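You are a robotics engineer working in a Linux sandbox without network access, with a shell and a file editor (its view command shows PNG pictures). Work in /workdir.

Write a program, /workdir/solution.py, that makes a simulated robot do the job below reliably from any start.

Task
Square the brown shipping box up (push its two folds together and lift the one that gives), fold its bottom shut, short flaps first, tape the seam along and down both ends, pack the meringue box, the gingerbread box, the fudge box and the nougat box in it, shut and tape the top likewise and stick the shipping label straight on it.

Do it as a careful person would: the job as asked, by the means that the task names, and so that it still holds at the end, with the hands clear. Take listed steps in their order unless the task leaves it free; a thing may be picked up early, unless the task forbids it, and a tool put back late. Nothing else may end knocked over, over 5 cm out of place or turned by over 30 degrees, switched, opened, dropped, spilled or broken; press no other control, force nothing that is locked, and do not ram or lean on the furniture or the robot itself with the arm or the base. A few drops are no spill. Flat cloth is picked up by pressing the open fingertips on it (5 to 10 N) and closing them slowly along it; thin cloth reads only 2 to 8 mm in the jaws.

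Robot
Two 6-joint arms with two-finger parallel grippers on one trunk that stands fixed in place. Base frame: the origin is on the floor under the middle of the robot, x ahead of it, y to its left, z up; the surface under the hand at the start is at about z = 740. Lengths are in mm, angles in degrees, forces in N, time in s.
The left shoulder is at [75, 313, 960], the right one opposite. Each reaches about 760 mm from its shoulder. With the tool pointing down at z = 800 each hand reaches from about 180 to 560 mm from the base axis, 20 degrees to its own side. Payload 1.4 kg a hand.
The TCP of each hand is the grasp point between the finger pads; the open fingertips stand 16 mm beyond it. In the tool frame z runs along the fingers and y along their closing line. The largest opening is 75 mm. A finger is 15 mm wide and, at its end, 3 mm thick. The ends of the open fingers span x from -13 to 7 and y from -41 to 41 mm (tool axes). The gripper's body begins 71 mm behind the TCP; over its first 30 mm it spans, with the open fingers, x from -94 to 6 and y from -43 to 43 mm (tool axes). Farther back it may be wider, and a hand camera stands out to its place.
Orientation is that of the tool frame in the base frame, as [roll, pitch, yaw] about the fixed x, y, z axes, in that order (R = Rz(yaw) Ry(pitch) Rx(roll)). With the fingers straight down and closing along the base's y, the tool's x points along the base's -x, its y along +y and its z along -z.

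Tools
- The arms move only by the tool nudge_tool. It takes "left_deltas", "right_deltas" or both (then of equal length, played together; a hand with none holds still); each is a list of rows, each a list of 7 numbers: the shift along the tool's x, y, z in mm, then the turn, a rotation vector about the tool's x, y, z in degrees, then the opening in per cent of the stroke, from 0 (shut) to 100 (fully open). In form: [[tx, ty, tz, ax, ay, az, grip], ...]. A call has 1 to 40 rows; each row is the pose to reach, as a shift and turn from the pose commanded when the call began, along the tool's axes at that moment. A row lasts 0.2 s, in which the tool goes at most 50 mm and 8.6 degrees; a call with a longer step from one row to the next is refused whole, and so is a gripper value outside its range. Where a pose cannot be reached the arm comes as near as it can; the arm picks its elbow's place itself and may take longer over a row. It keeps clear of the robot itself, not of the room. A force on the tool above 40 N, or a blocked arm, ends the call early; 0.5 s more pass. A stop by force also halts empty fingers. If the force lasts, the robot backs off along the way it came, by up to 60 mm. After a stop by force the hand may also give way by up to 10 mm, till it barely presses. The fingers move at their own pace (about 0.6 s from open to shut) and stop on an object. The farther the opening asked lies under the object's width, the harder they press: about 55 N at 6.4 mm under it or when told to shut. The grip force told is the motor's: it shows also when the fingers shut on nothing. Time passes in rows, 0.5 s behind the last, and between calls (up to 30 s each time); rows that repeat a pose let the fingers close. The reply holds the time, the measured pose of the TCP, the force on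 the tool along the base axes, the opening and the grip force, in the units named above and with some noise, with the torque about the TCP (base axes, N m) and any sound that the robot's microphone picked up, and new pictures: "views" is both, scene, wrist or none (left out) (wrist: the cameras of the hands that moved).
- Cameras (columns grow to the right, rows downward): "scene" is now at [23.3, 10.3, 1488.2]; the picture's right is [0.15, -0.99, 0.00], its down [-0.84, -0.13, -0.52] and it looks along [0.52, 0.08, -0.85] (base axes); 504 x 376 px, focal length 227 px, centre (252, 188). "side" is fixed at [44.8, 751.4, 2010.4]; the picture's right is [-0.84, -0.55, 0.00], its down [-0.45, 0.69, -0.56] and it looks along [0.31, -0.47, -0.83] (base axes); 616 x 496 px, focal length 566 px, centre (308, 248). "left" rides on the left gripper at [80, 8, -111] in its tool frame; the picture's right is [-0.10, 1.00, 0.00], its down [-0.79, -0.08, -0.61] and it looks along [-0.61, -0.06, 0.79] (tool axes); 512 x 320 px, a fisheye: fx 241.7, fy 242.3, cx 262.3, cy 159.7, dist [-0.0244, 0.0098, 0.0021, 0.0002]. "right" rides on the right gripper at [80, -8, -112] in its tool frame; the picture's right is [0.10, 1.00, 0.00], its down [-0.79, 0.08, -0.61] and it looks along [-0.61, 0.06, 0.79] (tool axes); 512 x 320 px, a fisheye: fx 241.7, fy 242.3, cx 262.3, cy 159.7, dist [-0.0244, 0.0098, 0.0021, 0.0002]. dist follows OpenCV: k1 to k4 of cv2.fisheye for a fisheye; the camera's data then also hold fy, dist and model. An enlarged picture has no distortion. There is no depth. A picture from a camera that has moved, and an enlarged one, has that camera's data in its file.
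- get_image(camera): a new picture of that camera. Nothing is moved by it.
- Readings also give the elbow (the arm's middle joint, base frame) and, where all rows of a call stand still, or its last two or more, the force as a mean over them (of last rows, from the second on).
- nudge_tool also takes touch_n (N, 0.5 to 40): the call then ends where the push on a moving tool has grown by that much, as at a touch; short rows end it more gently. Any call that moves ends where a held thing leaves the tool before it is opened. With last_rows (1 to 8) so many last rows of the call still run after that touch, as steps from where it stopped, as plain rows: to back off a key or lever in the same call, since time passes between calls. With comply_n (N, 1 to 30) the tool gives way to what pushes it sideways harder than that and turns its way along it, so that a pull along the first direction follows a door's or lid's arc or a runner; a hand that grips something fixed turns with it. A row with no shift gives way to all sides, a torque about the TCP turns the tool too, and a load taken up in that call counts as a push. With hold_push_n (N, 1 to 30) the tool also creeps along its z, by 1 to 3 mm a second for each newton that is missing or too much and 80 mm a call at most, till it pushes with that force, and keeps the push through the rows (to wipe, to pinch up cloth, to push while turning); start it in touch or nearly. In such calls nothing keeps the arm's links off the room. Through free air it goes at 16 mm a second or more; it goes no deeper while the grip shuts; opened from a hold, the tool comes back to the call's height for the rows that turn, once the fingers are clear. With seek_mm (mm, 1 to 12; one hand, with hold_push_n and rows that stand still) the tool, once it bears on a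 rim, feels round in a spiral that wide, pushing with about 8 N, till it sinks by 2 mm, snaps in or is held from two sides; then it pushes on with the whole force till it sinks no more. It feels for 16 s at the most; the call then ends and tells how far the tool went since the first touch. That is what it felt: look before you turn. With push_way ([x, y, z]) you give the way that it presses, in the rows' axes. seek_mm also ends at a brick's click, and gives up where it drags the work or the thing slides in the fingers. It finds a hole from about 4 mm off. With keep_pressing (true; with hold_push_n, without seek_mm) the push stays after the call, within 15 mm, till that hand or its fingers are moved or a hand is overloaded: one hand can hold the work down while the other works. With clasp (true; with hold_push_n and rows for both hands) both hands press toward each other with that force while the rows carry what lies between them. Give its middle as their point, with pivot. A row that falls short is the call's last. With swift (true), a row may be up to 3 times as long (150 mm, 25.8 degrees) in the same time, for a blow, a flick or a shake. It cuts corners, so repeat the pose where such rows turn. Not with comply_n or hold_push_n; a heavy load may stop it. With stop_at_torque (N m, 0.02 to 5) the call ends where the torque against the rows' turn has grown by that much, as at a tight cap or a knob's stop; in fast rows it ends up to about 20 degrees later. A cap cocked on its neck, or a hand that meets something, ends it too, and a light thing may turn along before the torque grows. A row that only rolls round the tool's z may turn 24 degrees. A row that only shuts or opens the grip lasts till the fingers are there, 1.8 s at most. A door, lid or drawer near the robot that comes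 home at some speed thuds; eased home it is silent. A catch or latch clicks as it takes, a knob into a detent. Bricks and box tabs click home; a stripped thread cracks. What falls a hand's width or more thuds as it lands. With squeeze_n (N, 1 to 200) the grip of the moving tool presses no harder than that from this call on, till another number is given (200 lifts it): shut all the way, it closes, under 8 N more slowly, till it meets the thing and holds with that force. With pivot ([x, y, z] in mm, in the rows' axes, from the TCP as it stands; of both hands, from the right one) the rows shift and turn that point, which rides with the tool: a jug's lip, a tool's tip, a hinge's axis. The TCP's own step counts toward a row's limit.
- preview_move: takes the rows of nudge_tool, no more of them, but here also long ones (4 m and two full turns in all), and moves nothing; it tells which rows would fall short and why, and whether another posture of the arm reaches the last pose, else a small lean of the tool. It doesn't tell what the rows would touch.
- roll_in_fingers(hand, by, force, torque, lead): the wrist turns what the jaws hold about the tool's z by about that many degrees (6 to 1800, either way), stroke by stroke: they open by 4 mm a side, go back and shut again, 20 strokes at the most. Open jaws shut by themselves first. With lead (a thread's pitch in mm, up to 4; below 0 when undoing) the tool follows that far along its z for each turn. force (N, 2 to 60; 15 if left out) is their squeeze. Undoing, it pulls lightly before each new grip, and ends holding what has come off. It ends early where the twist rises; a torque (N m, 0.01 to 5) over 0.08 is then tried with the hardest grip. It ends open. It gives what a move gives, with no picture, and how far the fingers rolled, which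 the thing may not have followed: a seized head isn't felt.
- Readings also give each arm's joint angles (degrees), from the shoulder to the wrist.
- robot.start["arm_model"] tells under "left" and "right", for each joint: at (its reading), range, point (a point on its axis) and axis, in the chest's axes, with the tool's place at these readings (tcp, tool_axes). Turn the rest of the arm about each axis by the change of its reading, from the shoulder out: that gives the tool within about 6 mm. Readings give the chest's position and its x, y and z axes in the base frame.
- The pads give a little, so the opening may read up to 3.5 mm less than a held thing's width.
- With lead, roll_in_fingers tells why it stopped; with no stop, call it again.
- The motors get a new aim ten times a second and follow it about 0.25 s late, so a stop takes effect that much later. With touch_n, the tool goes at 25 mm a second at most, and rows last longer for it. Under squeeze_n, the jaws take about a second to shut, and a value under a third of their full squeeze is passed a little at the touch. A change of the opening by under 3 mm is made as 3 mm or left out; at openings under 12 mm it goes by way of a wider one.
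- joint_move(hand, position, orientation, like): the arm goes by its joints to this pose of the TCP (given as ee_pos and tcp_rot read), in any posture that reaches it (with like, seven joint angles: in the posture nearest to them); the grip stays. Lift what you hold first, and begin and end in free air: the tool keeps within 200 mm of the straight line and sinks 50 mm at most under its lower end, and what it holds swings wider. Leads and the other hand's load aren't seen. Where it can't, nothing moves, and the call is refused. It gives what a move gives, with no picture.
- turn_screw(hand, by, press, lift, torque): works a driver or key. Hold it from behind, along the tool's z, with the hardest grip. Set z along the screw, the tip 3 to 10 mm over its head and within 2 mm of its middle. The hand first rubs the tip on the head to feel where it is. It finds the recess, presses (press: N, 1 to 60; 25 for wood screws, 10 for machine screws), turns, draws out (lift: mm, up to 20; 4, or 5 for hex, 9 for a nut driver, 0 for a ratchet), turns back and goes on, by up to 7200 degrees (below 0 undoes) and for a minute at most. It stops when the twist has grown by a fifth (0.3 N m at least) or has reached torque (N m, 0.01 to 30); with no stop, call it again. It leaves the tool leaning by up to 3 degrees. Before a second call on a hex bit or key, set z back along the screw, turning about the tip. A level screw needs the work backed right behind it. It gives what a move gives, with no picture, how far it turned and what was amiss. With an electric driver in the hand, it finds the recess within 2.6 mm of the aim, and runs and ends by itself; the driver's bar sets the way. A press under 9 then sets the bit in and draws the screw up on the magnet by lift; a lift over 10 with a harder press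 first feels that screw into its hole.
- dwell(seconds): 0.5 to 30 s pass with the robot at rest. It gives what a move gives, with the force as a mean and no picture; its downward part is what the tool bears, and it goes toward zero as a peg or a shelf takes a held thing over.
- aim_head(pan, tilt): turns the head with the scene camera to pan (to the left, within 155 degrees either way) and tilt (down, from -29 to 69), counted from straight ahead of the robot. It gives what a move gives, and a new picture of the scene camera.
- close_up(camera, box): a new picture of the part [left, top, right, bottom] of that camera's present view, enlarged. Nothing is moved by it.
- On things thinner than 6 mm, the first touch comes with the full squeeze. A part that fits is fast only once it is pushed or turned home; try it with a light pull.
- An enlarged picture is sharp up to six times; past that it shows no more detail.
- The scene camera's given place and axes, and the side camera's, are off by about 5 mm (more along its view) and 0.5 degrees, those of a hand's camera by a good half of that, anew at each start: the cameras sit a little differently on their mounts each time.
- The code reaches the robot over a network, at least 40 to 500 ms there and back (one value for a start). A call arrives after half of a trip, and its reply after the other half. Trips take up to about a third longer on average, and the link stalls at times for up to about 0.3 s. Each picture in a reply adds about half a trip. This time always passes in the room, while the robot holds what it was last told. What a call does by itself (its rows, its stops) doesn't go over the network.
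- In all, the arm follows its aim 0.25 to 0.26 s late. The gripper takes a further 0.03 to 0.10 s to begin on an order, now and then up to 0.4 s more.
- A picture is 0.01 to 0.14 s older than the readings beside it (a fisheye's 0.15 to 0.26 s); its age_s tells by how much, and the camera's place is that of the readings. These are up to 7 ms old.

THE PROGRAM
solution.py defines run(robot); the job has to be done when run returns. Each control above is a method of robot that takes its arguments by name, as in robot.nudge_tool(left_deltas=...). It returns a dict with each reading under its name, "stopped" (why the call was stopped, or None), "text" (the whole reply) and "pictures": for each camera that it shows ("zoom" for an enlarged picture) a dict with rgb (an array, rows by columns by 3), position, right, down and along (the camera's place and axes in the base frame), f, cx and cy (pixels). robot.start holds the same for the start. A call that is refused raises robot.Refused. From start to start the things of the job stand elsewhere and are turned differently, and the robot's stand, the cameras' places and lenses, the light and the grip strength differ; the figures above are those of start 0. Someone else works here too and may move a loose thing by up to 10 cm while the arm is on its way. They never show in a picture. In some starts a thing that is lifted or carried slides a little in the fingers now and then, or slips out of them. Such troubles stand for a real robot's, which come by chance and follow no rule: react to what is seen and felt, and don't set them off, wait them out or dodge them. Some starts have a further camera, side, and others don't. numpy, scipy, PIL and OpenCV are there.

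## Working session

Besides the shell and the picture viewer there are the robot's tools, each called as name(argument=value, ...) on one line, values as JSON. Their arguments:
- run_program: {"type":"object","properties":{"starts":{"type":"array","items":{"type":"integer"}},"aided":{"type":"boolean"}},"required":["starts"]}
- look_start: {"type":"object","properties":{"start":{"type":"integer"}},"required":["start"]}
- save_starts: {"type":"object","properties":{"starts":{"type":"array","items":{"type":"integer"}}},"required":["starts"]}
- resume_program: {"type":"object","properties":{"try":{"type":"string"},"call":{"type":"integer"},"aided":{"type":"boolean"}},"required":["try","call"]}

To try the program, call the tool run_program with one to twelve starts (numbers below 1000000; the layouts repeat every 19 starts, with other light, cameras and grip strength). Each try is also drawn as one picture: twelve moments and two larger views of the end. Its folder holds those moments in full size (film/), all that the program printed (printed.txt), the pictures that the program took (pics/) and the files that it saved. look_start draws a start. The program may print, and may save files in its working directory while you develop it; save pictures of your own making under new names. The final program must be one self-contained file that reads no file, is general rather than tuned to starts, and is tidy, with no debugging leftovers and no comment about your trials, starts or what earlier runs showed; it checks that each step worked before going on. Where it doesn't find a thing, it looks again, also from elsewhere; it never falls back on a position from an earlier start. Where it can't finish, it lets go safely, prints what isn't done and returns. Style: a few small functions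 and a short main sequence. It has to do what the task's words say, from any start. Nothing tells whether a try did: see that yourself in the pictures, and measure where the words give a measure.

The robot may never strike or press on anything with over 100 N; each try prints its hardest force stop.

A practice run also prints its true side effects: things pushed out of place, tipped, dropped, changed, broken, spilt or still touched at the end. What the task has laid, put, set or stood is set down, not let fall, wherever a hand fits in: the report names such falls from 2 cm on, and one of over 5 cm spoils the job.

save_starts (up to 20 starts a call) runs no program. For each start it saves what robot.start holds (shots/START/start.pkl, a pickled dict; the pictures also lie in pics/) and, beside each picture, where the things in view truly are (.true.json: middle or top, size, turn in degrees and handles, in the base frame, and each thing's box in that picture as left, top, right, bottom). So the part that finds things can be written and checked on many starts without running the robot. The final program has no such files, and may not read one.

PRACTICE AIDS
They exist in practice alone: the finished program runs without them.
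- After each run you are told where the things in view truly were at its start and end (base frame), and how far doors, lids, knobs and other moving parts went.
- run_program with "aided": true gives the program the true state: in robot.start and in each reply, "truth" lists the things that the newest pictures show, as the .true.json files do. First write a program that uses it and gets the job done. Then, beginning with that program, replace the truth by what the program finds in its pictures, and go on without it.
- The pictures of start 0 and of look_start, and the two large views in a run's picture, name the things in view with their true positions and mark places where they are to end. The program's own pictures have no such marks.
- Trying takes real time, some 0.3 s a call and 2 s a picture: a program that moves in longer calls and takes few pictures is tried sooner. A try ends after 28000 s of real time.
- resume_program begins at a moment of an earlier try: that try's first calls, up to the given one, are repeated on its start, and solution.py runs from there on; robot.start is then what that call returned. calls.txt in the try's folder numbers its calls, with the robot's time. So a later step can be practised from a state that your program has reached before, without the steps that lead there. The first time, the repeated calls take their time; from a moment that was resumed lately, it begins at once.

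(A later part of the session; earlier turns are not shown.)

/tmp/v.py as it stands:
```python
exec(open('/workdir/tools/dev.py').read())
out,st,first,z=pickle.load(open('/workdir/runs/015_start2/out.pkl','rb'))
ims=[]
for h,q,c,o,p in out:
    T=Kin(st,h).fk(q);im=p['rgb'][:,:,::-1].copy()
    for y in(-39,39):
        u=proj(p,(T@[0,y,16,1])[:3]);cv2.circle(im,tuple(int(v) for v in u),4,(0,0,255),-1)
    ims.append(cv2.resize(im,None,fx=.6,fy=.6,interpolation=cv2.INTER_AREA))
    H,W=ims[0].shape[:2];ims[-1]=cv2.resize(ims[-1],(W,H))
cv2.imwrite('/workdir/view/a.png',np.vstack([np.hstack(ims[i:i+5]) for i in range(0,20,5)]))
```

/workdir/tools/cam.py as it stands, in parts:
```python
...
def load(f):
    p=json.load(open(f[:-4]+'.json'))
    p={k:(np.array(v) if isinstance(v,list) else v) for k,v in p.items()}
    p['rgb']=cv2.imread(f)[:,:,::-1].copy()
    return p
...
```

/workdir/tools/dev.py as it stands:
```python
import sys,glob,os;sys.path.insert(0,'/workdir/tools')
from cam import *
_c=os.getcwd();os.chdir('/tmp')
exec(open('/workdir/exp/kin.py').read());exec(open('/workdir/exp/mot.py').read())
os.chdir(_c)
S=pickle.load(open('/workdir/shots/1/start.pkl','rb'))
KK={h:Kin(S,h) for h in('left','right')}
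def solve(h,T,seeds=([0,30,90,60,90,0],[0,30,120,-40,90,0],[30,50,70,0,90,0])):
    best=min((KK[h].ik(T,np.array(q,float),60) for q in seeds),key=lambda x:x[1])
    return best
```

```bash
cd /workdir && cat src/h_gun.py src/i_tape.py src/j_pack.py src/k_label.py; cat exp/dev.py exp/gun.py
```

```text
# ---------------------------------------------------------------- the tape gun

# The gun's frame lies in the middle of its handle: x toward the roller, z up as it lies on the table.
ROLL, ROLLER, GUN_LEVEL = np.array([121.0, 24, 0]), np.array([229.0, -34, 0]), TABLE + 29

GUN_BALLS = np.array([(-48, 0, 0, 22), (-10, 0, 0, 22), (30, 0, 0, 22), (*ROLL, 60), (185, -10, 0, 36), (*ROLLER, 28)])
CARRY, WIELD = hand((38, 0, -10), 0, 72), hand((45, 0, -10), 0, 88, 180)   # the right hand's grasps
VISE = turn(X, 180) @ hand((0, 0, -10), 0, 90, 180)                         # the left hand's, from the other side
SWAP = aim((330, 0, 1130), -Y, X)                                           # where the grasp is changed


def ring(middle, radius, count=24):
    points = [middle + radius * level(angle) for angle in np.linspace(0, 360, count + 1)]
    return list(zip(points, points[1:]))


def gun_model():
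    """The gun's edges, and blocks that fill it."""
    handle = block(np.eye(4), (-64, -11, -16), (64, 11, 16))
    solids = [block(frame(middle) @ turn(Z, angle), (-0.9 * radius, -0.37 * radius, -24),
                    (0.9 * radius, 0.37 * radius, 24))
              for middle, radius in ((ROLL, 54), (ROLLER, 12)) for angle in (0, 45, 90, 135)]
    lines = ring(ROLL + 24 * Z, 54) + ring(ROLL + 24 * Z, 38) + ring(ROLL - 24 * Z, 54) + ring(ROLLER + 25 * Z, 12, 8)
    return block_edges([handle]) + lines, solids + [handle]


def find_gun(rig, guess, spread, others=()):
    lines, solids = gun_model()
    T, fit = locate(Edges(rig.look(at(guess, 85 * X), 190)), lines, guess, spread, solids, rig.blocks() + list(others))
    log("gun", T[:3, 3], round(heading(T[:3, 0]), 1), round(fit, 2), "rel", (inv(guess) @ T)[:3, 3], rotvec(inv(guess) @ T))
    return T


def bear_gun(arm, grasp):
    T = inv(grasp)
    arm.load, arm.point, arm.held = (at(T, (100, 8, 0)), 5.3), at(T, ROLLER), carried(T, GUN_BALLS)


def empty(arm):
    arm.load, arm.point, arm.held = (FREE, 0.0), FREE, np.zeros((0, 4))


def hand_over(rig, giver, held, grasp):
    """Let the other hand take the gun in the air; returns its grasp."""
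    taker, gun = OTHER[giver], rig.pose(giver) @ inv(held)
    rig.grip({taker: 52})
    rig.travel({taker: gun @ grasp @ shift(z=-65)})
    rig.settle(taker)
    rig.move({taker: gun @ grasp}, speed=50)
    rig.settle(taker)
    rig.grip({taker: 0})
    log(inv(grasp) @ held @ inv(rig.pose(giver)) @ rig.pose(taker) @ (0, 0, 0, 1))
    empty(rig.arms[giver])
    bear_gun(rig.arms[taker], grasp)
    rig.ease({side: rig.goal(side) for side in HANDS})
    rig.grip({giver: 52})
    rig.move({giver: rig.goal(giver) @ shift(z=-65)}, speed=80)
    rig.settle(taker)
    return grasp


def regrasp(rig, held, grasp):
    """Change the right hand's grasp of the gun, with the left hand for a vise."""
    rig.travel({"right": SWAP @ held})
    rig.settle("right")
    grasp = hand_over(rig, "left", hand_over(rig, "right", held, VISE), grasp)
    rig.park("left")
    return grasp


def take_gun(rig, gun):
    rig.grip({"right": 50})
    rig.travel({"right": shift(z=110) @ gun @ CARRY})
    rig.move({"right": shift(z=45) @ gun @ CARRY})
    rig.settle("right")
    rig.move({"right": gun @ CARRY}, speed=50)
    rig.settle("right")
    rig.grip({"right": 0})
    bear_gun(rig.arms["right"], CARRY)
    rig.ease({"right": [shift(z=20) @ gun @ CARRY, shift(-15, 0, 120) @ gun @ CARRY]})
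    dev(rig, "lifted")


def check_grasp(rig, grasp):
    """The grasp as the head sees it."""
    rig.rest()
    grasp = inv(find_gun(rig, rig.pose("right") @ inv(grasp), (9, 3, 6, 0, 8, 2))) @ rig.pose("right")
    bear_gun(rig.arms["right"], grasp)
    return grasp


def put_gun(rig, home, grasp):
    rig.travel({"right": shift(z=110) @ home @ grasp})
    rig.move({"right": shift(z=22) @ home @ grasp}, speed=100)
    rig.settle("right")
    rig.move({"right": home @ grasp}, speed=25)
    empty(rig.arms["right"])
    rig.ease({"right": home @ grasp})
    rig.rest()
    rig.grip({"right": 50})
    rig.move({"right": shift(z=90) @ home @ grasp}, speed=100)
    dev(rig, "put")

# ---------------------------------------------------------------- taping

# A seam frame lies on the middle of the seam: x toward the end nearer the robot, z up.
END, RIM = LONG + CARD, 12.0     # where the end walls are, and the roller's radius


def taping(seam, s, z, slope):
    """The gun's frame with its roller at (s, z) and its handle rising at this slope behind it."""
    return seam @ aim((s, 0, z), Y, (-cos(slope), 0, -sin(slope))) @ frame(-ROLLER)


def hold_shut(rig, seat):
    """Press both long flaps down with the left hand's two fingers."""
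    holder = seat @ hand((0, 72, LID), -90, 45)
    aside = frame(-5 * seat[:3, 0])
    rig.grip({"left": 72})
    rig.travel({"left": aside @ shift(z=85) @ holder})
    rig.settle("left")
    rig.move({"left": aside @ shift(z=45) @ holder}, speed=40)
    rig.move({"left": shift(z=20) @ holder}, speed=40, push={"left": -10 * Z})
    dev(rig, "half")
    rig.arms["left"].grip = 82
    rig.reach({"left": holder}, {"left": -15 * Z}, most=4)
    dev(rig, "shut")


def tape(rig, seat, grasp):
    seam = seat @ shift(z=LID) @ turn(Z, 90)

    def roll(s, z, slope, ahead=0, down=0, within=4, speed=40):
        rig.reach({"right": taping(seam, s, z, slope) @ grasp}, {"right": seam[:3, :3] @ (ahead, 0, -down)},
                  within=within, speed=speed)
        a = rig.arms["right"]
        log((s, z, slope, ahead, down), at(inv(seam) @ rig.pose("right"), a.point), "trim", seam[:3, :3].T @ a.trim,
            "L", at(inv(seam), rig.pose("left")[:3, 3]), [l for l in rig.last["text"].splitlines() if "heard" in l])

    wall = END + RIM
    rig.travel({"right": taping(seam, -wall - 35, 10, 97) @ grasp})
    hold_shut(rig, seat)
    roll(-wall - 14, -70, 97, within=2)
    roll(-wall - 1, -70, 97)
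    for z in (-70, -55, -40, -25, -12):
        roll(-wall, z, 97, 8, speed=25)
    show(rig, "wall1", "side", P=at(seam, (-100, 0, -20)), rad=150)
    roll(-wall, -6, 97, 6)
    roll(-wall - 1, -6, 97, 0.01)
    roll(-wall - 2, 20, 97, within=3)
    roll(-99, 18, 97, within=2)
    for down in (2, 5, 8):
        roll(-99, RIM, 97, 0, down, within=2)
    for s, slope in ((-85, 92), (-55, 83), (-20, 72)):
        roll(s, RIM, slope, 0, 8)
    dev(rig, "mid")
    rig.ease({"left": [rig.goal("left"), shift(z=25) @ rig.goal("left") @ shift(z=-40)]})
    rig.park("left")
    for s, slope in ((15, 62), (50, 55), (80, 50), (100, 47)):
        roll(s, RIM, slope, 0, 8)
    dev(rig, "top")
    rig.grip({"left": 0})
    presser = seat @ hand((68, 15, LID + 2), -160, 45, -60)
    rig.travel({"left": shift(z=45) @ presser})
    rig.settle("left")
    rig.move({"left": presser}, speed=40)
    rig.reach({"left": presser}, {"left": -20 * Z}, most=4)
    dev(rig, "press")
    roll(106, RIM, 47, 0, 6)
    roll(106, RIM + 1, 47, 0, 0.01)
    roll(wall + 8, RIM + 2, 47, within=3)
    roll(wall + 6, -15, 47, within=2)
    for ahead in (2, 5, 8):
        roll(wall, -15, 47, -ahead, within=2)
    show(rig, "wall2", "side", P=at(seam, (100, 0, -20)), rad=150)
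    for z in (-30, -45, -66):
        roll(wall, z, 47, -8, speed=25)
    dev(rig, "down")
    for slope in (53, 59):
        roll(wall, -66, slope, -6)
    roll(wall + 30, -66, 60)
    roll(wall + 30, 40, 60)
    rig.ease({"left": [presser, shift(z=45) @ presser]})
    rig.park("left")
    dev(rig, "off")

# ---------------------------------------------------------------- packing

# For each sweet box its size, the hand that packs it, and how far to the side of the seam it goes.
SWEETS = {"meringue box": ((100, 50, 42), "left", 29), "gingerbread box": ((105, 48, 34), "left", -29),
          "fudge box": ((75, 45, 30), "right", 28), "nougat box": ((80, 40, 28), "right", -28)}
FLOOR, BRIM = 2 * CARD - LID, DEEP + FLAP              # heights in the seat of the open box


def sweet_block(T, size):
    return block(T, (-size[0] / 2, -size[1] / 2, 0), (size[0] / 2, size[1] / 2, size[2]))


def take_sweet(rig, name, place):
    """Pick a sweet box up from its place on the table; returns the grasp."""
    size, side, _ = SWEETS[name]
    grasp = lambda pitch: hand((size[0] / 2 - 34, 0, max(size[2] - 19, 12)), 0, pitch)
    rig.grip({side: size[1] + 24})
    pitch, way = rig.easiest(side, [(pitch, way) for pitch in (57, 63, 51, 70, 45, 78, 39) for way in (0, 180)],
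                             lambda o: [shift(z=z) @ place @ turn(Z, o[1]) @ grasp(o[0]) for z in (0, 90)],
                             [b for other, b in rig.things.items() if other != name])
    T = place @ turn(Z, way) @ grasp(pitch)
    rig.travel({side: shift(z=90) @ T})
    rig.move({side: shift(z=32) @ T})
    rig.settle(side)
    rig.move({side: T}, 50)
    rig.settle(side)
    rig.grip({side: 0}, squeeze=22)
    rig.rest()
    dev(rig, "grip %.1f" % rig.opening(side))
    rig.things.pop(name)
    rig.arms[side].held = carried(inv(grasp(pitch)), np.array([(x, 0, size[2] / 2, 30) for x in (-28, 0, 28)]))
    rig.move({side: shift(z=90) @ T}, 100)
    return grasp(pitch)


def stow(rig, name, grasp, seat):
    """Set a held sweet box down in the far half of the box; the slanting hand only just fits in."""
    size, side, row = SWEETS[name]
    base, arm = seat @ turn(Z, -90 * WAYS[side]), rig.arms[side]
    pitch = np.clip(-np.degrees(np.arcsin(grasp[2, 2])), 53, 63)
    ends = at(hand((0, 0, 0), 0, pitch) @ inv(grasp), [(-size[0] / 2, 0, 0), (size[0] / 2, 0, 0)])

    def pose(height, back=0, slant=0):
        T = base @ hand((68 - 1.1 * (pitch - 57) - back, row, height - ends[:, 2].min()), 0, pitch)
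        return turn(np.cross(T[:3, 3] - arm.pivots[0], Z) * (1, 1, 0) / 450, slant, T[:3, 3]) @ T

    slant = rig.easiest(side, (0, 5, 10, 15, 20), lambda slant: [pose(BRIM + 20, 20, slant)])
    way = [pose(BRIM + 20, 20, slant), pose(BRIM - 45, 4, slant / 3), pose(BRIM - 110), pose(FLOOR + 12)]
    rig.travel({side: way[0]})
    rig.settle(side)
    dev(rig, "over")
    for T in way[1:]:
        rig.move({side: T}, 60)
        rig.settle(side)
        dev(rig, "in")
    rig.move({side: pose(FLOOR - 2)}, 25)
    rig.rest()
    dev(rig, "down")
    rig.grip({side: size[1] + 9})
    empty(arm)
    rig.move({side: way[2::-1]}, 80)
    dev(rig, "out")

# ---------------------------------------------------------------- the label

# The label's frame lies in its middle, with x toward its top, away from the end that overhangs the feeder.
LABEL, FEEDER = np.array([57.0, 38, 0]), ((-34, -59, -75), (86, 59, -0.5))


def find_label(rig, guess, spread):
    feeder = [block(np.eye(4), *FEEDER)]
    corners = LABEL * [(1, 1, 0), (1, -1, 0), (-1, -1, 0), (-1, 1, 0), (1, 1, 0)]
    lines = 2 * list(zip(corners, corners[1:])) + block_edges(feeder)
    T, fit = locate(Edges(rig.look(guess[:3, 3], 110)), lines, guess, spread, feeder, rig.blocks())
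    log("label", T[:3, 3], round(heading(T[:3, 0]), 1), round(fit, 2))
    return T


def pinched(label, roll, x=0, z=0):
    """The left hand on the label's first third, which it holds at a slant."""
    return label @ hand((x - 41, 0, z + 12.5), 0, 30, roll)


def take_label(rig, label):
    """Pinch the label's free end and peel it off the feeder; returns the hand's roll."""
    way = lambda roll: [pinched(label, roll, x, z) for x, z in ((-40, 35), (-35, -8), (0, -8))]
    roll = rig.easiest("left", (-90, 90), way)
    above, before, on = way(roll)
    rig.grip({"left": 42})
    rig.travel({"left": above})
    rig.move({"left": before}, 80)
    rig.settle("left")
    rig.move({"left": on}, 30)
    rig.settle("left")
    rig.grip({"left": 14})
    rig.move({"left": pinched(label, roll)}, 30)
    rig.settle("left")
    dev(rig, "at", 110)
    rig.grip({"left": 0})
    dev(rig, "pinch %.1f" % rig.opening("left"), 110)
    rig.move({"left": [pinched(label, roll, x, z) for x, z in ((3, 25), (10, 55), (-20, 100))]}, 30)
    return roll


def stick_label(rig, seat, roll):
    """Lay the label on one half of the top, far end first, and press it on."""
    def dab(x, y=0):
        T = label @ hand((x, y, 0), 60, 60)
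        rig.move({"right": shift(z=14) @ T}, 80)
        rig.settle("right")
        rig.move({"right": T}, 30)
        rig.reach({"right": T}, {"right": -10 * Z})
        dev(rig, "dab", 110)

    def lift():
        rig.ease({"right": [rig.goal("right"), shift(z=16) @ rig.goal("right")]})

    label = seat @ shift(40, 0, LID) @ turn(Z, -90)
    rig.grip({"right": 0})
    rig.travel({"left": pinched(label, roll, 22, 100)})
    for x, z in ((22, 62), (19, 50), (10, 30), (3, 12), (0, 0)):
        rig.move({"left": pinched(label, roll, x, z)}, 30)
        rig.settle("left")
        dev(rig, "z%d" % z, 130)
    rig.travel({"right": label @ hand((38, 0, 60), 60, 60)})
    dab(38)
    lift()
    dab(5)
    rig.grip({"left": 13})
    dev(rig, "open", 110)
    rig.move({"left": [pinched(label, roll, -35, 4), pinched(label, roll, -50, 70)]}, 30)
    dev(rig, "off", 110)
    rig.park("left")
    lift()
    dab(-38)
    lift()

# ---- dev helpers
import pickle,os
np.set_printoptions(precision=1,suppress=True,linewidth=200)
LOG=open('log.txt','w')
def log(*a): print(*a,file=LOG,flush=True)
def things(r): return {t['name'].replace('brown shipping box','').strip():t for t in r.get('truth',[])}
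def show(g,tag,cam='side',P=None,rad=230):
    if P is None: r=g.robot.get_image(camera=cam)
    else:
        p=g.side if cam=='side' else g.camera;P=np.array(P,float);size=np.array(p['rgb'].shape[1::-1])
        half=np.minimum(size/size[1]*rad*scale(p,P),size/2).astype(int);m=np.clip(project(p,P),half,size-half).astype(int)
        r=g.robot.close_up(camera=cam,box=np.r_[m-half,m+half].tolist())
    g.shots=getattr(g,'shots',0)+1;os.makedirs('s',exist_ok=True)
    cv2.imwrite('s/%02d_%s.png'%(g.shots,tag.split()[0]),list(r['pictures'].values())[0]['rgb'][:,:,::-1])
    t=things(r)
    log(tag,'|',' '.join(f"{''.join(w[0] for w in k.split())}={v['now']:.0f}" for k,v in sorted(t.items()) if 'now' in v and abs(v['now']-(90 if 'wall' in k or ('bottom' in k and getattr(g,'top',0)) else 0))>1.6),'| in',t.get('inside',{}).get('top'),t.get('inside',{}).get('yaw'),'| tips',g.pose('left')[:3,3],g.pose('right')[:3,3])
    u=t.get(getattr(g,'watch',None))
    if u: log('     ',{k:v for k,v in u.items() if k in('centre','yaw','tilt','handles','foot_top_z')},'Fr',g.last['right_force'],g.opening('right'))
    new=[k for k in t if 'tape' in k and k!='red tape gun']
    for k in new: log('     ',t[k])
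    return t
def save(g,**k):
    pickle.dump(({n:v for n,v in vars(g).items() if n not in('robot','arms')},{h:vars(a) for h,a in g.arms.items()},k),open('state.pkl','wb'))
def mark(g,name,**k):
    g.rest(0.5);save(g,**k);os.rename('state.pkl',name+'.pkl');log('MARK',name,'%.1f'%g.last['time'])
def resume(robot,run,name='state'):
    START=pickle.load(open('/workdir/shots/1/start.pkl','rb'))
    G,A,k=pickle.load(open(f'/workdir/runs/{run}/{name}.pkl','rb'))
    g=Rig.__new__(Rig);vars(g).update(G);g.robot=robot;g.arms={};g.shots=0
    for h in A: g.arms[h]=Arm.__new__(Arm);vars(g.arms[h]).update(A[h]);g.arms[h].home=g.arms[h].chain(HOME);g.arms[h].limits=Arm(START,h).limits;vars(g.arms[h]).setdefault('point',np.zeros(3));vars(g.arms[h]).setdefault('load',(np.zeros(3),0.));vars(g.arms[h]).setdefault('held',np.zeros((0,4)));vars(g.arms[h]).setdefault('trim',np.zeros(3))
    vars(g).setdefault('things',{});g.watch=None
    g.note(robot.start) if 'left_ee_pos' in robot.start else None
    return g,k
def lowest(T,op=0):
    return min(at(T,finger_corners(s,op))[:,2].min() for s in(-1,1))
def touch(g,h,T,op=0):
    a=g.arms[h];T=shift(z=TABLE-lowest(T,op))@T
    g.move({h:shift(z=14)@T});g.settle(h);g.move({h:shift(z=-12)@T},speed=30);g.rest()
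    q=a.read-(a.goal-a.read)/6;dz=TABLE-lowest(a.pose(q),op);log('touch',h,'dz',dz,g.pose(h)[:3,3]-T[:3,3],g.last[h+'_force'])
    g.move({h:shift(z=14)@T},speed=60);a.error[8]+=dz
def st(g,h,tag=''):
    a=g.arms[h];G=g.goal(h)[:3,3]
    log(tag,h[0],'goal',G,'is',g.pose(h)[:3,3]-G,'told',a.pose(a.told)[:3,3]-G,'F',np.array(g.last[h+'_force']))
def preview(g,h,Ts):
    a=g.arms[h];base=inv(a.chain(a.told)[0]);q=a.goal;rows=[]
    for T in Ts:
        q,m=a.solve(T)
        if m>2: return None
        D=base@a.chain(q)[0];rows.append([*D[:3,3].tolist(),*rotvec(D).tolist(),a.grip])
    return g.robot.preview_move(**{h+'_deltas':rows})
def leaning(tip,yaw,tilt,pitch):
    return turn(level(yaw),tilt,np.array(tip,float))@hand(tip,yaw,pitch)
def creep(g,h,T,n):
    A=g.goal(h)
    for i in range(n): g.move({h:between(A,T,(i+1)/n)},speed=20);g.settle(h)
def dev(g,tag,rad=240):
    if not hasattr(g,'focus'): return
    t=show(g,tag,getattr(g,'cam','scene'),P=g.focus,rad=rad)
UN=[0]
def unreach(*a):
    UN[0]+=1
    if UN[0]<4 or UN[0]%20==0: log('UNREACH',UN[0],*a)
def gun_at(S,s,z,e): return S@frame((s,0,z),np.array([[-cos(e),0,-sin(e)],[-sin(e),0,cos(e)],[0,1,0]]).T)@frame(-ROLLER)
class Stroke:
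    def __init__(s,g,S,B): s.g,s.S,s.B,s.trim=g,S,B,np.zeros(3);s.a=g.arms['right']
    def where(s): return at(inv(s.S)@s.g.pose('right'),s.a.point)
    def go(s,u,z,e,fu=0,fz=0,tol=4,speed=40,cam=None,tries=4):
        g,S,a=s.g,s.S,s.a;F=S[:3,:3]@(fu,0,fz);P=np.eye(3)-(np.outer(unit(F),unit(F)) if F.any() else 0)
        heard=[]
        for i in range(tries):
            g.move({'right':gun_at(S,u,z,e)@s.B},speed=speed,push={'right':F+s.trim})
            heard+=[l for l in g.last['text'].splitlines() if 'heard' in l]
            J=a.jacobian(a.goal,a.point);K=inv(J*np.degrees(1/STIFFNESS)@J.T+np.eye(3))
            miss=P@at(a.pose(a.goal)-a.pose(a.read),a.point)
            s.trim=s.trim+0.7*P@K@miss;s.trim*=min(1,6/np.linalg.norm(s.trim))
            if np.linalg.norm(miss)<tol: break
        log((u,z,e,fu,fz),i,'roller',s.where(),'trim',S[:3,:3].T@s.trim,'F',S[:3,:3].T@g.last['right_force'],heard)
        if cam: show(g,'s%d_z%d_e%d'%(u,z,e),cam,P=at(S,(np.clip(u,-100,100),0,-20)),rad=120)
```

```bash
cd /workdir; ls exp tools; for e in 8 18 20; do echo "--- e$e"; cat exp/e$e.py; done
```

```text
exp:
dev.py
e1.py
e10.py
e11.py
e12.py
e13.py
e14.py
e15.py
e16.py
e17.py
e18.py
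e19.py
e2.py
e20.py
e21.py
e22.py
e23.py
e24.py
e25.py
e26.py
e27.py
e28.py
e29.py
e3.py
e30.py
e31.py
e32.py
e33.py
e34.py
e35.py
e36.py
e37.py
e38.py
e39.py
e4.py
e40.py
e41.py
e42.py
e43.py
e44.py
e45.py
e5.py
e6.py
e7.py
e8.py
e9.py
gun.py
kin.py
mot.py
poses45.npy

tools:
cal1.py
cal2.py
cal3.py
cal4.py
cam.py
dev.py
fit.py
lay.py
mont.py
ov.py
pick.py
sheet.py
sub.py
v.py
--- e8
def run(robot):
    g=Rig(robot);g.side=robot.start['pictures'].get('side')
    for h in HANDS: g.anchor(h)
    g.swing({h:PARKED for h in HANDS})
    g.camera=g.note(robot.aim_head(pan=0,tilt=55))['pictures']['scene']
    B=box_blocks(skew=2);L=block_edges(B)
    T,s=locate(Edges(g.look((430,-30,TABLE),300)),L,aim((400,-30,TABLE+6.8),-X,-Y),(170,0,170,0,45,0),B);log(T[:3,3],s)
    p=g.look(T[:3,3],165)
    T2,s=locate(Edges(p),L,T,(12,18,12,1,1,1),B);log(T2[:3,3],rotvec(inv(T)@T2),s)
    g.camera_error=shift(z=TABLE+6.8-T2[2,3]);T2=g.camera_error@T2
    V={}
    for h in HANDS:
        V[h]=show_fingers(g,h);fit_arm(g.arms[h],V[h])
    z=[g.look([470,y,750],250) for y in(350,0,-350)]
    pickle.dump((V,robot.start,p,z),open('out.pkl','wb'))
    g.rest();save(g,box=T2)
--- e18
def run(robot):
    g,k=resume(robot,'017_start1');B=k['box'];c=B[:3,3];F=shift(c[0],c[1],TABLE)@turn(Z,heading(B[:3,0])+90);g.focus=c+70*Z
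    g.grip({'left':0})
    prise(g,F)
    g.swing({'left':PARKED});dev(g,'after')
    F=find_flat(g,F,200,(50,15))
    erect(g,F)
    g.swing({h:PARKED for h in HANDS});g.rest(5);dev(g,'end');save(g,bench=F)
--- e20
def run(robot):
    g,k=resume(robot,'042_start1');F=k['bench'];g.focus=np.array([450,20,880.]);g.cam='side'
    B=box_blocks(skew=93)
    T,s=locate(Edges(g.look((460,20,820),190)),block_edges(B),F@shift(y=-66)@lying(93),(50,0,50,0,15,0),B);log(T[:3,3],s)
    seat=frame(T[:3,3])@turn(Z,heading(T[:3,0])+90)
    upend(g,seat@shift(-33),shift(475,0,TABLE+164)@turn(Z,22),185)
    g.swing({h:PARKED for h in HANDS});g.cam='scene';dev(g,'end');save(g)
```

```bash
cd /workdir && for e in 38 39 40 41 42 43 44 45; do echo "--- e$e"; cat exp/e$e.py; done; cat tools/lay.py tools/v.py tools/sub.py; python3 - <<'E'
import json
for t in json.load(open('shots/1/pics/000_scene.true.json')) if True else []: print(t)
E
ls shots/1 shots/1/pics
```

```text
--- e38
def run(robot):
    g,k=resume(robot,'048_start1');g.focus=np.array([455,10,930.]);g.cam='scene'
    spot=shift(445,20,871)@turn(Z,68);g.things['box']=box_room(k['seat'])
    fold_long(g,k['seat'],spot);g.things['box']=box_room(spot,60)
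    g.park();dev(g,'end')
    seat=find_box(g,spot,(45,88,53,88),OPEN);g.things['box']=box_room(seat,60);mark(g,'long',seat=seat)
    G=find_gun(g,shift(385,-220,GUN_LEVEL),(30,30,0,0,0,15));f=g.focus;del g.focus
    take_gun(g,G)
    B=regrasp(g,CARRY,WIELD);g.rest()
    T=find_gun(g,g.pose('right')@inv(B),(6,3,6,0,8,2));B=inv(T)@g.pose('right');bear_gun(g.arms['right'],B)
    g.focus=f;mark(g,'wield',seat=seat,B=B,home=G)
    tape(g,seat,B)
    g.travel({'right':turn(Z,-40,(60,-300,0))@SWAP@B})
    show(g,'end','scene',P=seat[:3,3],rad=130);show(g,'endS','side',P=seat[:3,3],rad=130)
    mark(g,'taped',seat=seat,B=B,home=G)
--- e39
def run(robot):
    g,k=resume(robot,'076_start1','taped');seat=k['seat'];g.cam='scene';del g.focus
    B=check_grasp(g,regrasp(g,k['B'],CARRY));g.focus=np.array([470,-200,800.]);g.watch='red tape gun'
    put_gun(g,k['home'],B);g.watch=None;g.park();g.focus=np.array([445,15,880.]);g.cam='side'
    seat=find_box(g,seat,SHUT,OPEN);g.things['box']=box_room(seat,CARD);mark(g,'home',seat=seat,home=k['home'])
    spot=shift(445,15,TABLE+55)@turn(Z,67)
    turn_over(g,seat,spot);g.things['box']=box_room(spot);g.park();g.cam='scene';dev(g,'end')
    seat=find_box(g,spot,OPEN,SHUT);g.things['box']=box_room(seat);mark(g,'over',seat=seat,home=k['home'])
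--- e40
def run(robot):
    g,k=resume(robot,'077_start1','over');g.cam='scene';g.focus=np.array([420,10,860.])
    seat=find_box(g,shift(z=-2.5)@k['seat'],OPEN,SHUT);P=shift(400,15,TABLE+LID)@turn(Z,15)
    pinch(g,seat,0);drag(g,seat,P,0);g.things['box']=box_room(P);g.park()
    seat=find_box(g,P,OPEN,SHUT);g.things['box']=box_room(seat)
    I={'meringue box':(409,338,-168),'gingerbread box':(401,509,-46),'fudge box':(491,-370,93),'nougat box':(379,-408,130)}
    I={n:shift(x-14,y-4,TABLE)@turn(Z,a) for n,(x,y,a) in I.items()}
    for n in I:
        sz=SWEETS[n][0];B=[sweet_block(np.eye(4),sz)]
        T,f=locate(Edges(g.look(I[n][:3,3],100)),block_edges(B),I[n],(15,15,0,0,0,8),B);log(n,T[:3,3]-I[n][:3,3],f);I[n]=T
        g.things[n]=sweet_block(T,sz)
    mark(g,'P',seat=seat,home=k['home'],I=I)
    for n in I:
        g.watch=n;G=take_sweet(g,n,I[n]);stow(g,n,G,seat);g.park(SWEETS[n][1]);dev(g,'packed')
    g.watch=None;seat=find_box(g,seat,OPEN,SHUT);mark(g,'packed',seat=seat,home=k['home'])
--- e41
def run(robot):
    g,k=resume(robot,'078_start1','packed');g.cam='scene';g.focus=np.array([420,20,860.]);g.top=1
    seat=k['seat'];g.things['box']=box_room(seat)
    fold_short(g,seat);g.park()
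    seat=find_box(g,seat,(0,80,0,80),SHUT);mark(g,'short',seat=seat,home=k['home'])
    spot=shift(440,18,seat[2,3])@turn(Z,67)
    fold_long(g,seat,spot);g.things['box']=box_room(spot,60)
    g.park();dev(g,'end')
    seat=find_box(g,spot,(43,88,53,88),SHUT);g.things['box']=box_room(seat,60);mark(g,'long',seat=seat,home=k['home'])
    G=find_gun(g,k['home'],(30,30,0,0,0,15))
    take_gun(g,G)
    B=check_grasp(g,regrasp(g,CARRY,WIELD));mark(g,'wield',seat=seat,B=B,home=k['home'])
    tape(g,seat,B)
    B=check_grasp(g,regrasp(g,B,CARRY));put_gun(g,k['home'],B);g.park()
    seat=find_box(g,seat,SHUT,SHUT);g.things['box']=box_room(seat,CARD)
    show(g,'end','scene',P=seat[:3,3],rad=130);show(g,'endS','side',P=seat[:3,3],rad=130)
    mark(g,'taped',seat=seat)
--- e42
def run(robot):
    g,k=resume(robot,'079_start1','short');g.cam='scene';g.focus=np.array([420,20,860.]);g.top=1
    seat=k['seat'];g.things['box']=box_room(seat)
    spot=shift(440,18,seat[2,3])@turn(Z,67)
    fold_long(g,seat,spot);g.things['box']=box_room(spot,60)
    g.park();dev(g,'end')
    seat=find_box(g,spot,(43,88,53,88),SHUT);g.things['box']=box_room(seat,60);mark(g,'long',seat=seat,home=k['home'])
--- e43
def run(robot):
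    g,k=resume(robot,'080_start1','long');g.cam='scene';f=g.focus;del g.focus;g.top=1
    seat=k['seat']
    G=find_gun(g,k['home'],(30,30,0,0,0,15))
    take_gun(g,G)
    B=check_grasp(g,regrasp(g,CARRY,WIELD));g.focus=f;mark(g,'wield',seat=seat,B=B,home=k['home'])
    tape(g,seat,B);del g.focus
    B=check_grasp(g,regrasp(g,B,CARRY));put_gun(g,k['home'],B);g.park()
    seat=find_box(g,seat,SHUT,SHUT);g.things['box']=box_room(seat,CARD)
    show(g,'end','scene',P=seat[:3,3],rad=130);show(g,'endS','side',P=seat[:3,3],rad=130)
    show(g,'pr','scene',P=(580,400,815),rad=100);show(g,'prS','side',P=(580,400,815),rad=100)
    mark(g,'taped',seat=seat)
--- e44
def run(robot):
    g,k=resume(robot,'081_start1','wield');g.cam='scene';g.top=1
    seat=k['seat'];grasp=k['B'];rig=g;seam=seat@shift(z=LID)@turn(Z,90);a=g.arms['right'];H=[]
    note=g.note
    def n2(r):
        H.extend(l[7:] for l in r['text'].splitlines() if 'heard' in l);return note(r)
    g.note=n2
    def roll(s,z,slope,ahead=0,down=0,within=4,speed=40,once=False):
        F=seam[:3,:3]@(ahead,0,-down);T=taping(seam,s,z,slope)@grasp
        if once: g.move({'right':T},speed,{'right':F+a.trim});a.catch_up(F,6)
        else: g.reach({'right':T},{'right':F},within=within,speed=speed)
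        G=inv(seam)@g.pose('right')@inv(grasp)
        log((s,z,slope,ahead,down),at(G,ROLLER),'axis',np.degrees(G[[0,2],2]),'e %.0f'%heading((-G[0,0],-G[2,0])),'trim',seam[:3,:3].T@a.trim,'F',seam[:3,:3].T@g.last['right_force'],H);H.clear()
    def pic(tag): show(g,tag,'right')
    wall=END+RIM
    rig.travel({"right": taping(seam, -wall - 35, 10, 97) @ grasp});f=g.focus;del g.focus
    hold_shut(rig, seat)
    roll(-wall - 14, -70, 97, within=2)
    roll(-wall - 1, -70, 97)
    for z in (-70,-58,-46,-34,-22,-10):
        roll(-wall,z,97,11,speed=25,once=True)
        if z in(-58,-10): pic('w%d'%z)
    roll(-wall, -6, 97, 6)
    roll(-wall - 1, -6, 97, 0.01)
    roll(-wall - 2, 20, 97, within=3);pic('up')
    roll(-99, 18, 97, within=2)
    for down in (2, 6, 11): roll(-99, RIM, 97, 0, down, within=2)
    for s in range(-87,107,12):
        roll(s,RIM,round(np.interp(s,(-99,-20,50,100),(97,72,55,47))),0,11,once=True)
        if s==-15:
            pic('mid');rig.ease({"left": [rig.goal("left"), shift(z=25) @ rig.goal("left") @ shift(z=-40)]});rig.park("left")
        if s in(57,105): pic('s%d'%s)
    roll(106, RIM + 1, 47, 0, 0.01);roll(106,45,47)
    show(g,'endS','side',P=seat[:3,3],rad=130)
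--- e45
def run(robot):
    g,k=resume(robot,'081_start1','taped');g.cam='side';g.top=1;seat=k['seat']
    g.things['printer']=block(shift(569,396,815),*FEEDER)
    g.travel({'right':hand((620,-230,850),50,45,-90)});g.settle('right');show(g,'far','right')
    g.park('right')
    L=find_label(g,shift(569,396,815),(20,20,0,0,0,8));g.focus=L[:3,3]+(-30,0,20);g.watch='shipping label'
    roll=take_label(g,L);g.focus=seat[:3,3]+(10,30,70)
    stick_label(g,seat,roll)
    T=g.goal('right');g.park();dev(g,'end',130);g.cam='scene';dev(g,'end',130)
    g.travel({'right':shift(z=30)@T});T=shift(z=-16)@T;g.move({'right':T},30);g.move({'right':T},30,{'right':-6*Z});g.move({'right':shift(20,20)@T},30);g.ease({'right':shift(20,20,60)@T});g.park();dev(g,'wiped',130)
exec(open('/workdir/tools/v.py').read())
def log(*a): pass
FL={0:(466,5,-29),1:(478,100,0),2:(366,55,7),3:(444,-25,11),4:(378,-50,0),5:(374,-71,28),6:(359,-114,-29),7:(514,104,-13),8:(426,-157,13),9:(438,53,-34),10:(271,66,8),11:(428,50,0),12:(447,-40,16),13:(347,32,-1),14:(466,-9,17),15:(428,50,0),16:(486,-31,-4),17:(469,-58,16),18:(378,50,0)}
def truth(n):
    T={}
    for f in glob.glob(f'/workdir/shots/{n}/pics/*.true.json'):
        d=json.load(open(f))
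        for t in (d if isinstance(d,list) else d['things']): T[t['name']]=t
    return T
START=pickle.load(open('/workdir/shots/1/start.pkl','rb'))
ARM={h:Arm(START,h) for h in HANDS}
def bench(n): return shift(*FL[n][:2],TABLE)@turn(Z,FL[n][2])
import glob,pickle,sys,time,json,os
for f in sorted(glob.glob('/workdir/src/[a-y]_*.py')): exec(compile(open(f).read(),f,'exec'))
np.set_printoptions(precision=1,suppress=True,linewidth=200)
def loadpic(f):
    p=json.load(open(f[:-4]+'.json'));p={k:(np.array(v) if isinstance(v,list) else v) for k,v in p.items()};p['rgb']=cv2.imread(f)[:,:,::-1].copy();return p
def draw(p,lines,T=np.eye(4),blocks=(),im=None,k=1,col=(0,255,0)):
    if im is None: im=cv2.resize(p['rgb'][:,:,::-1],None,fx=k,fy=k,interpolation=cv2.INTER_CUBIC)
    P,_=dotted(lines,4);P=at(T,P);P=P[~hidden(p,P,[(T@B,h) for B,h in blocks])]
    for u in (project(p,P)+.5)*k-.5:
        if 0<=u[0]<im.shape[1]-1 and 0<=u[1]<im.shape[0]-1: im[int(u[1]+.5),int(u[0]+.5)]=col
    return im
def sheet(ims,cols,f='/workdir/view/a.png'):
    H=max(i.shape[0] for i in ims);W=max(i.shape[1] for i in ims);ims=[np.pad(i,((0,H-i.shape[0]),(0,W-i.shape[1]),(0,0))) for i in ims]
    ims+=[ims[0]*0]*(-len(ims)%cols);cv2.imwrite(f,np.vstack([np.hstack(ims[i:i+cols]) for i in range(0,len(ims),cols)]))
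def things(r): return {t['name'].replace('brown shipping box','').strip():t for t in r.get('truth',[])}
def sub(p,*pairs):
    p='/workdir/'+p;s=open(p).read()
    for a,b in zip(pairs[::2],pairs[1::2]):
        assert a in s,(p,a)
        s=s.replace(a,b)
    open(p,'w').write(s)
time_s
things
shots/1:
pics
start.pkl

shots/1/pics:
000_left.json
000_left.png
000_left.true.json
000_right.json
000_right.png
000_right.true.json
000_scene.json
000_scene.png
000_scene.true.json
000_side.json
000_side.png
000_side.true.json
```

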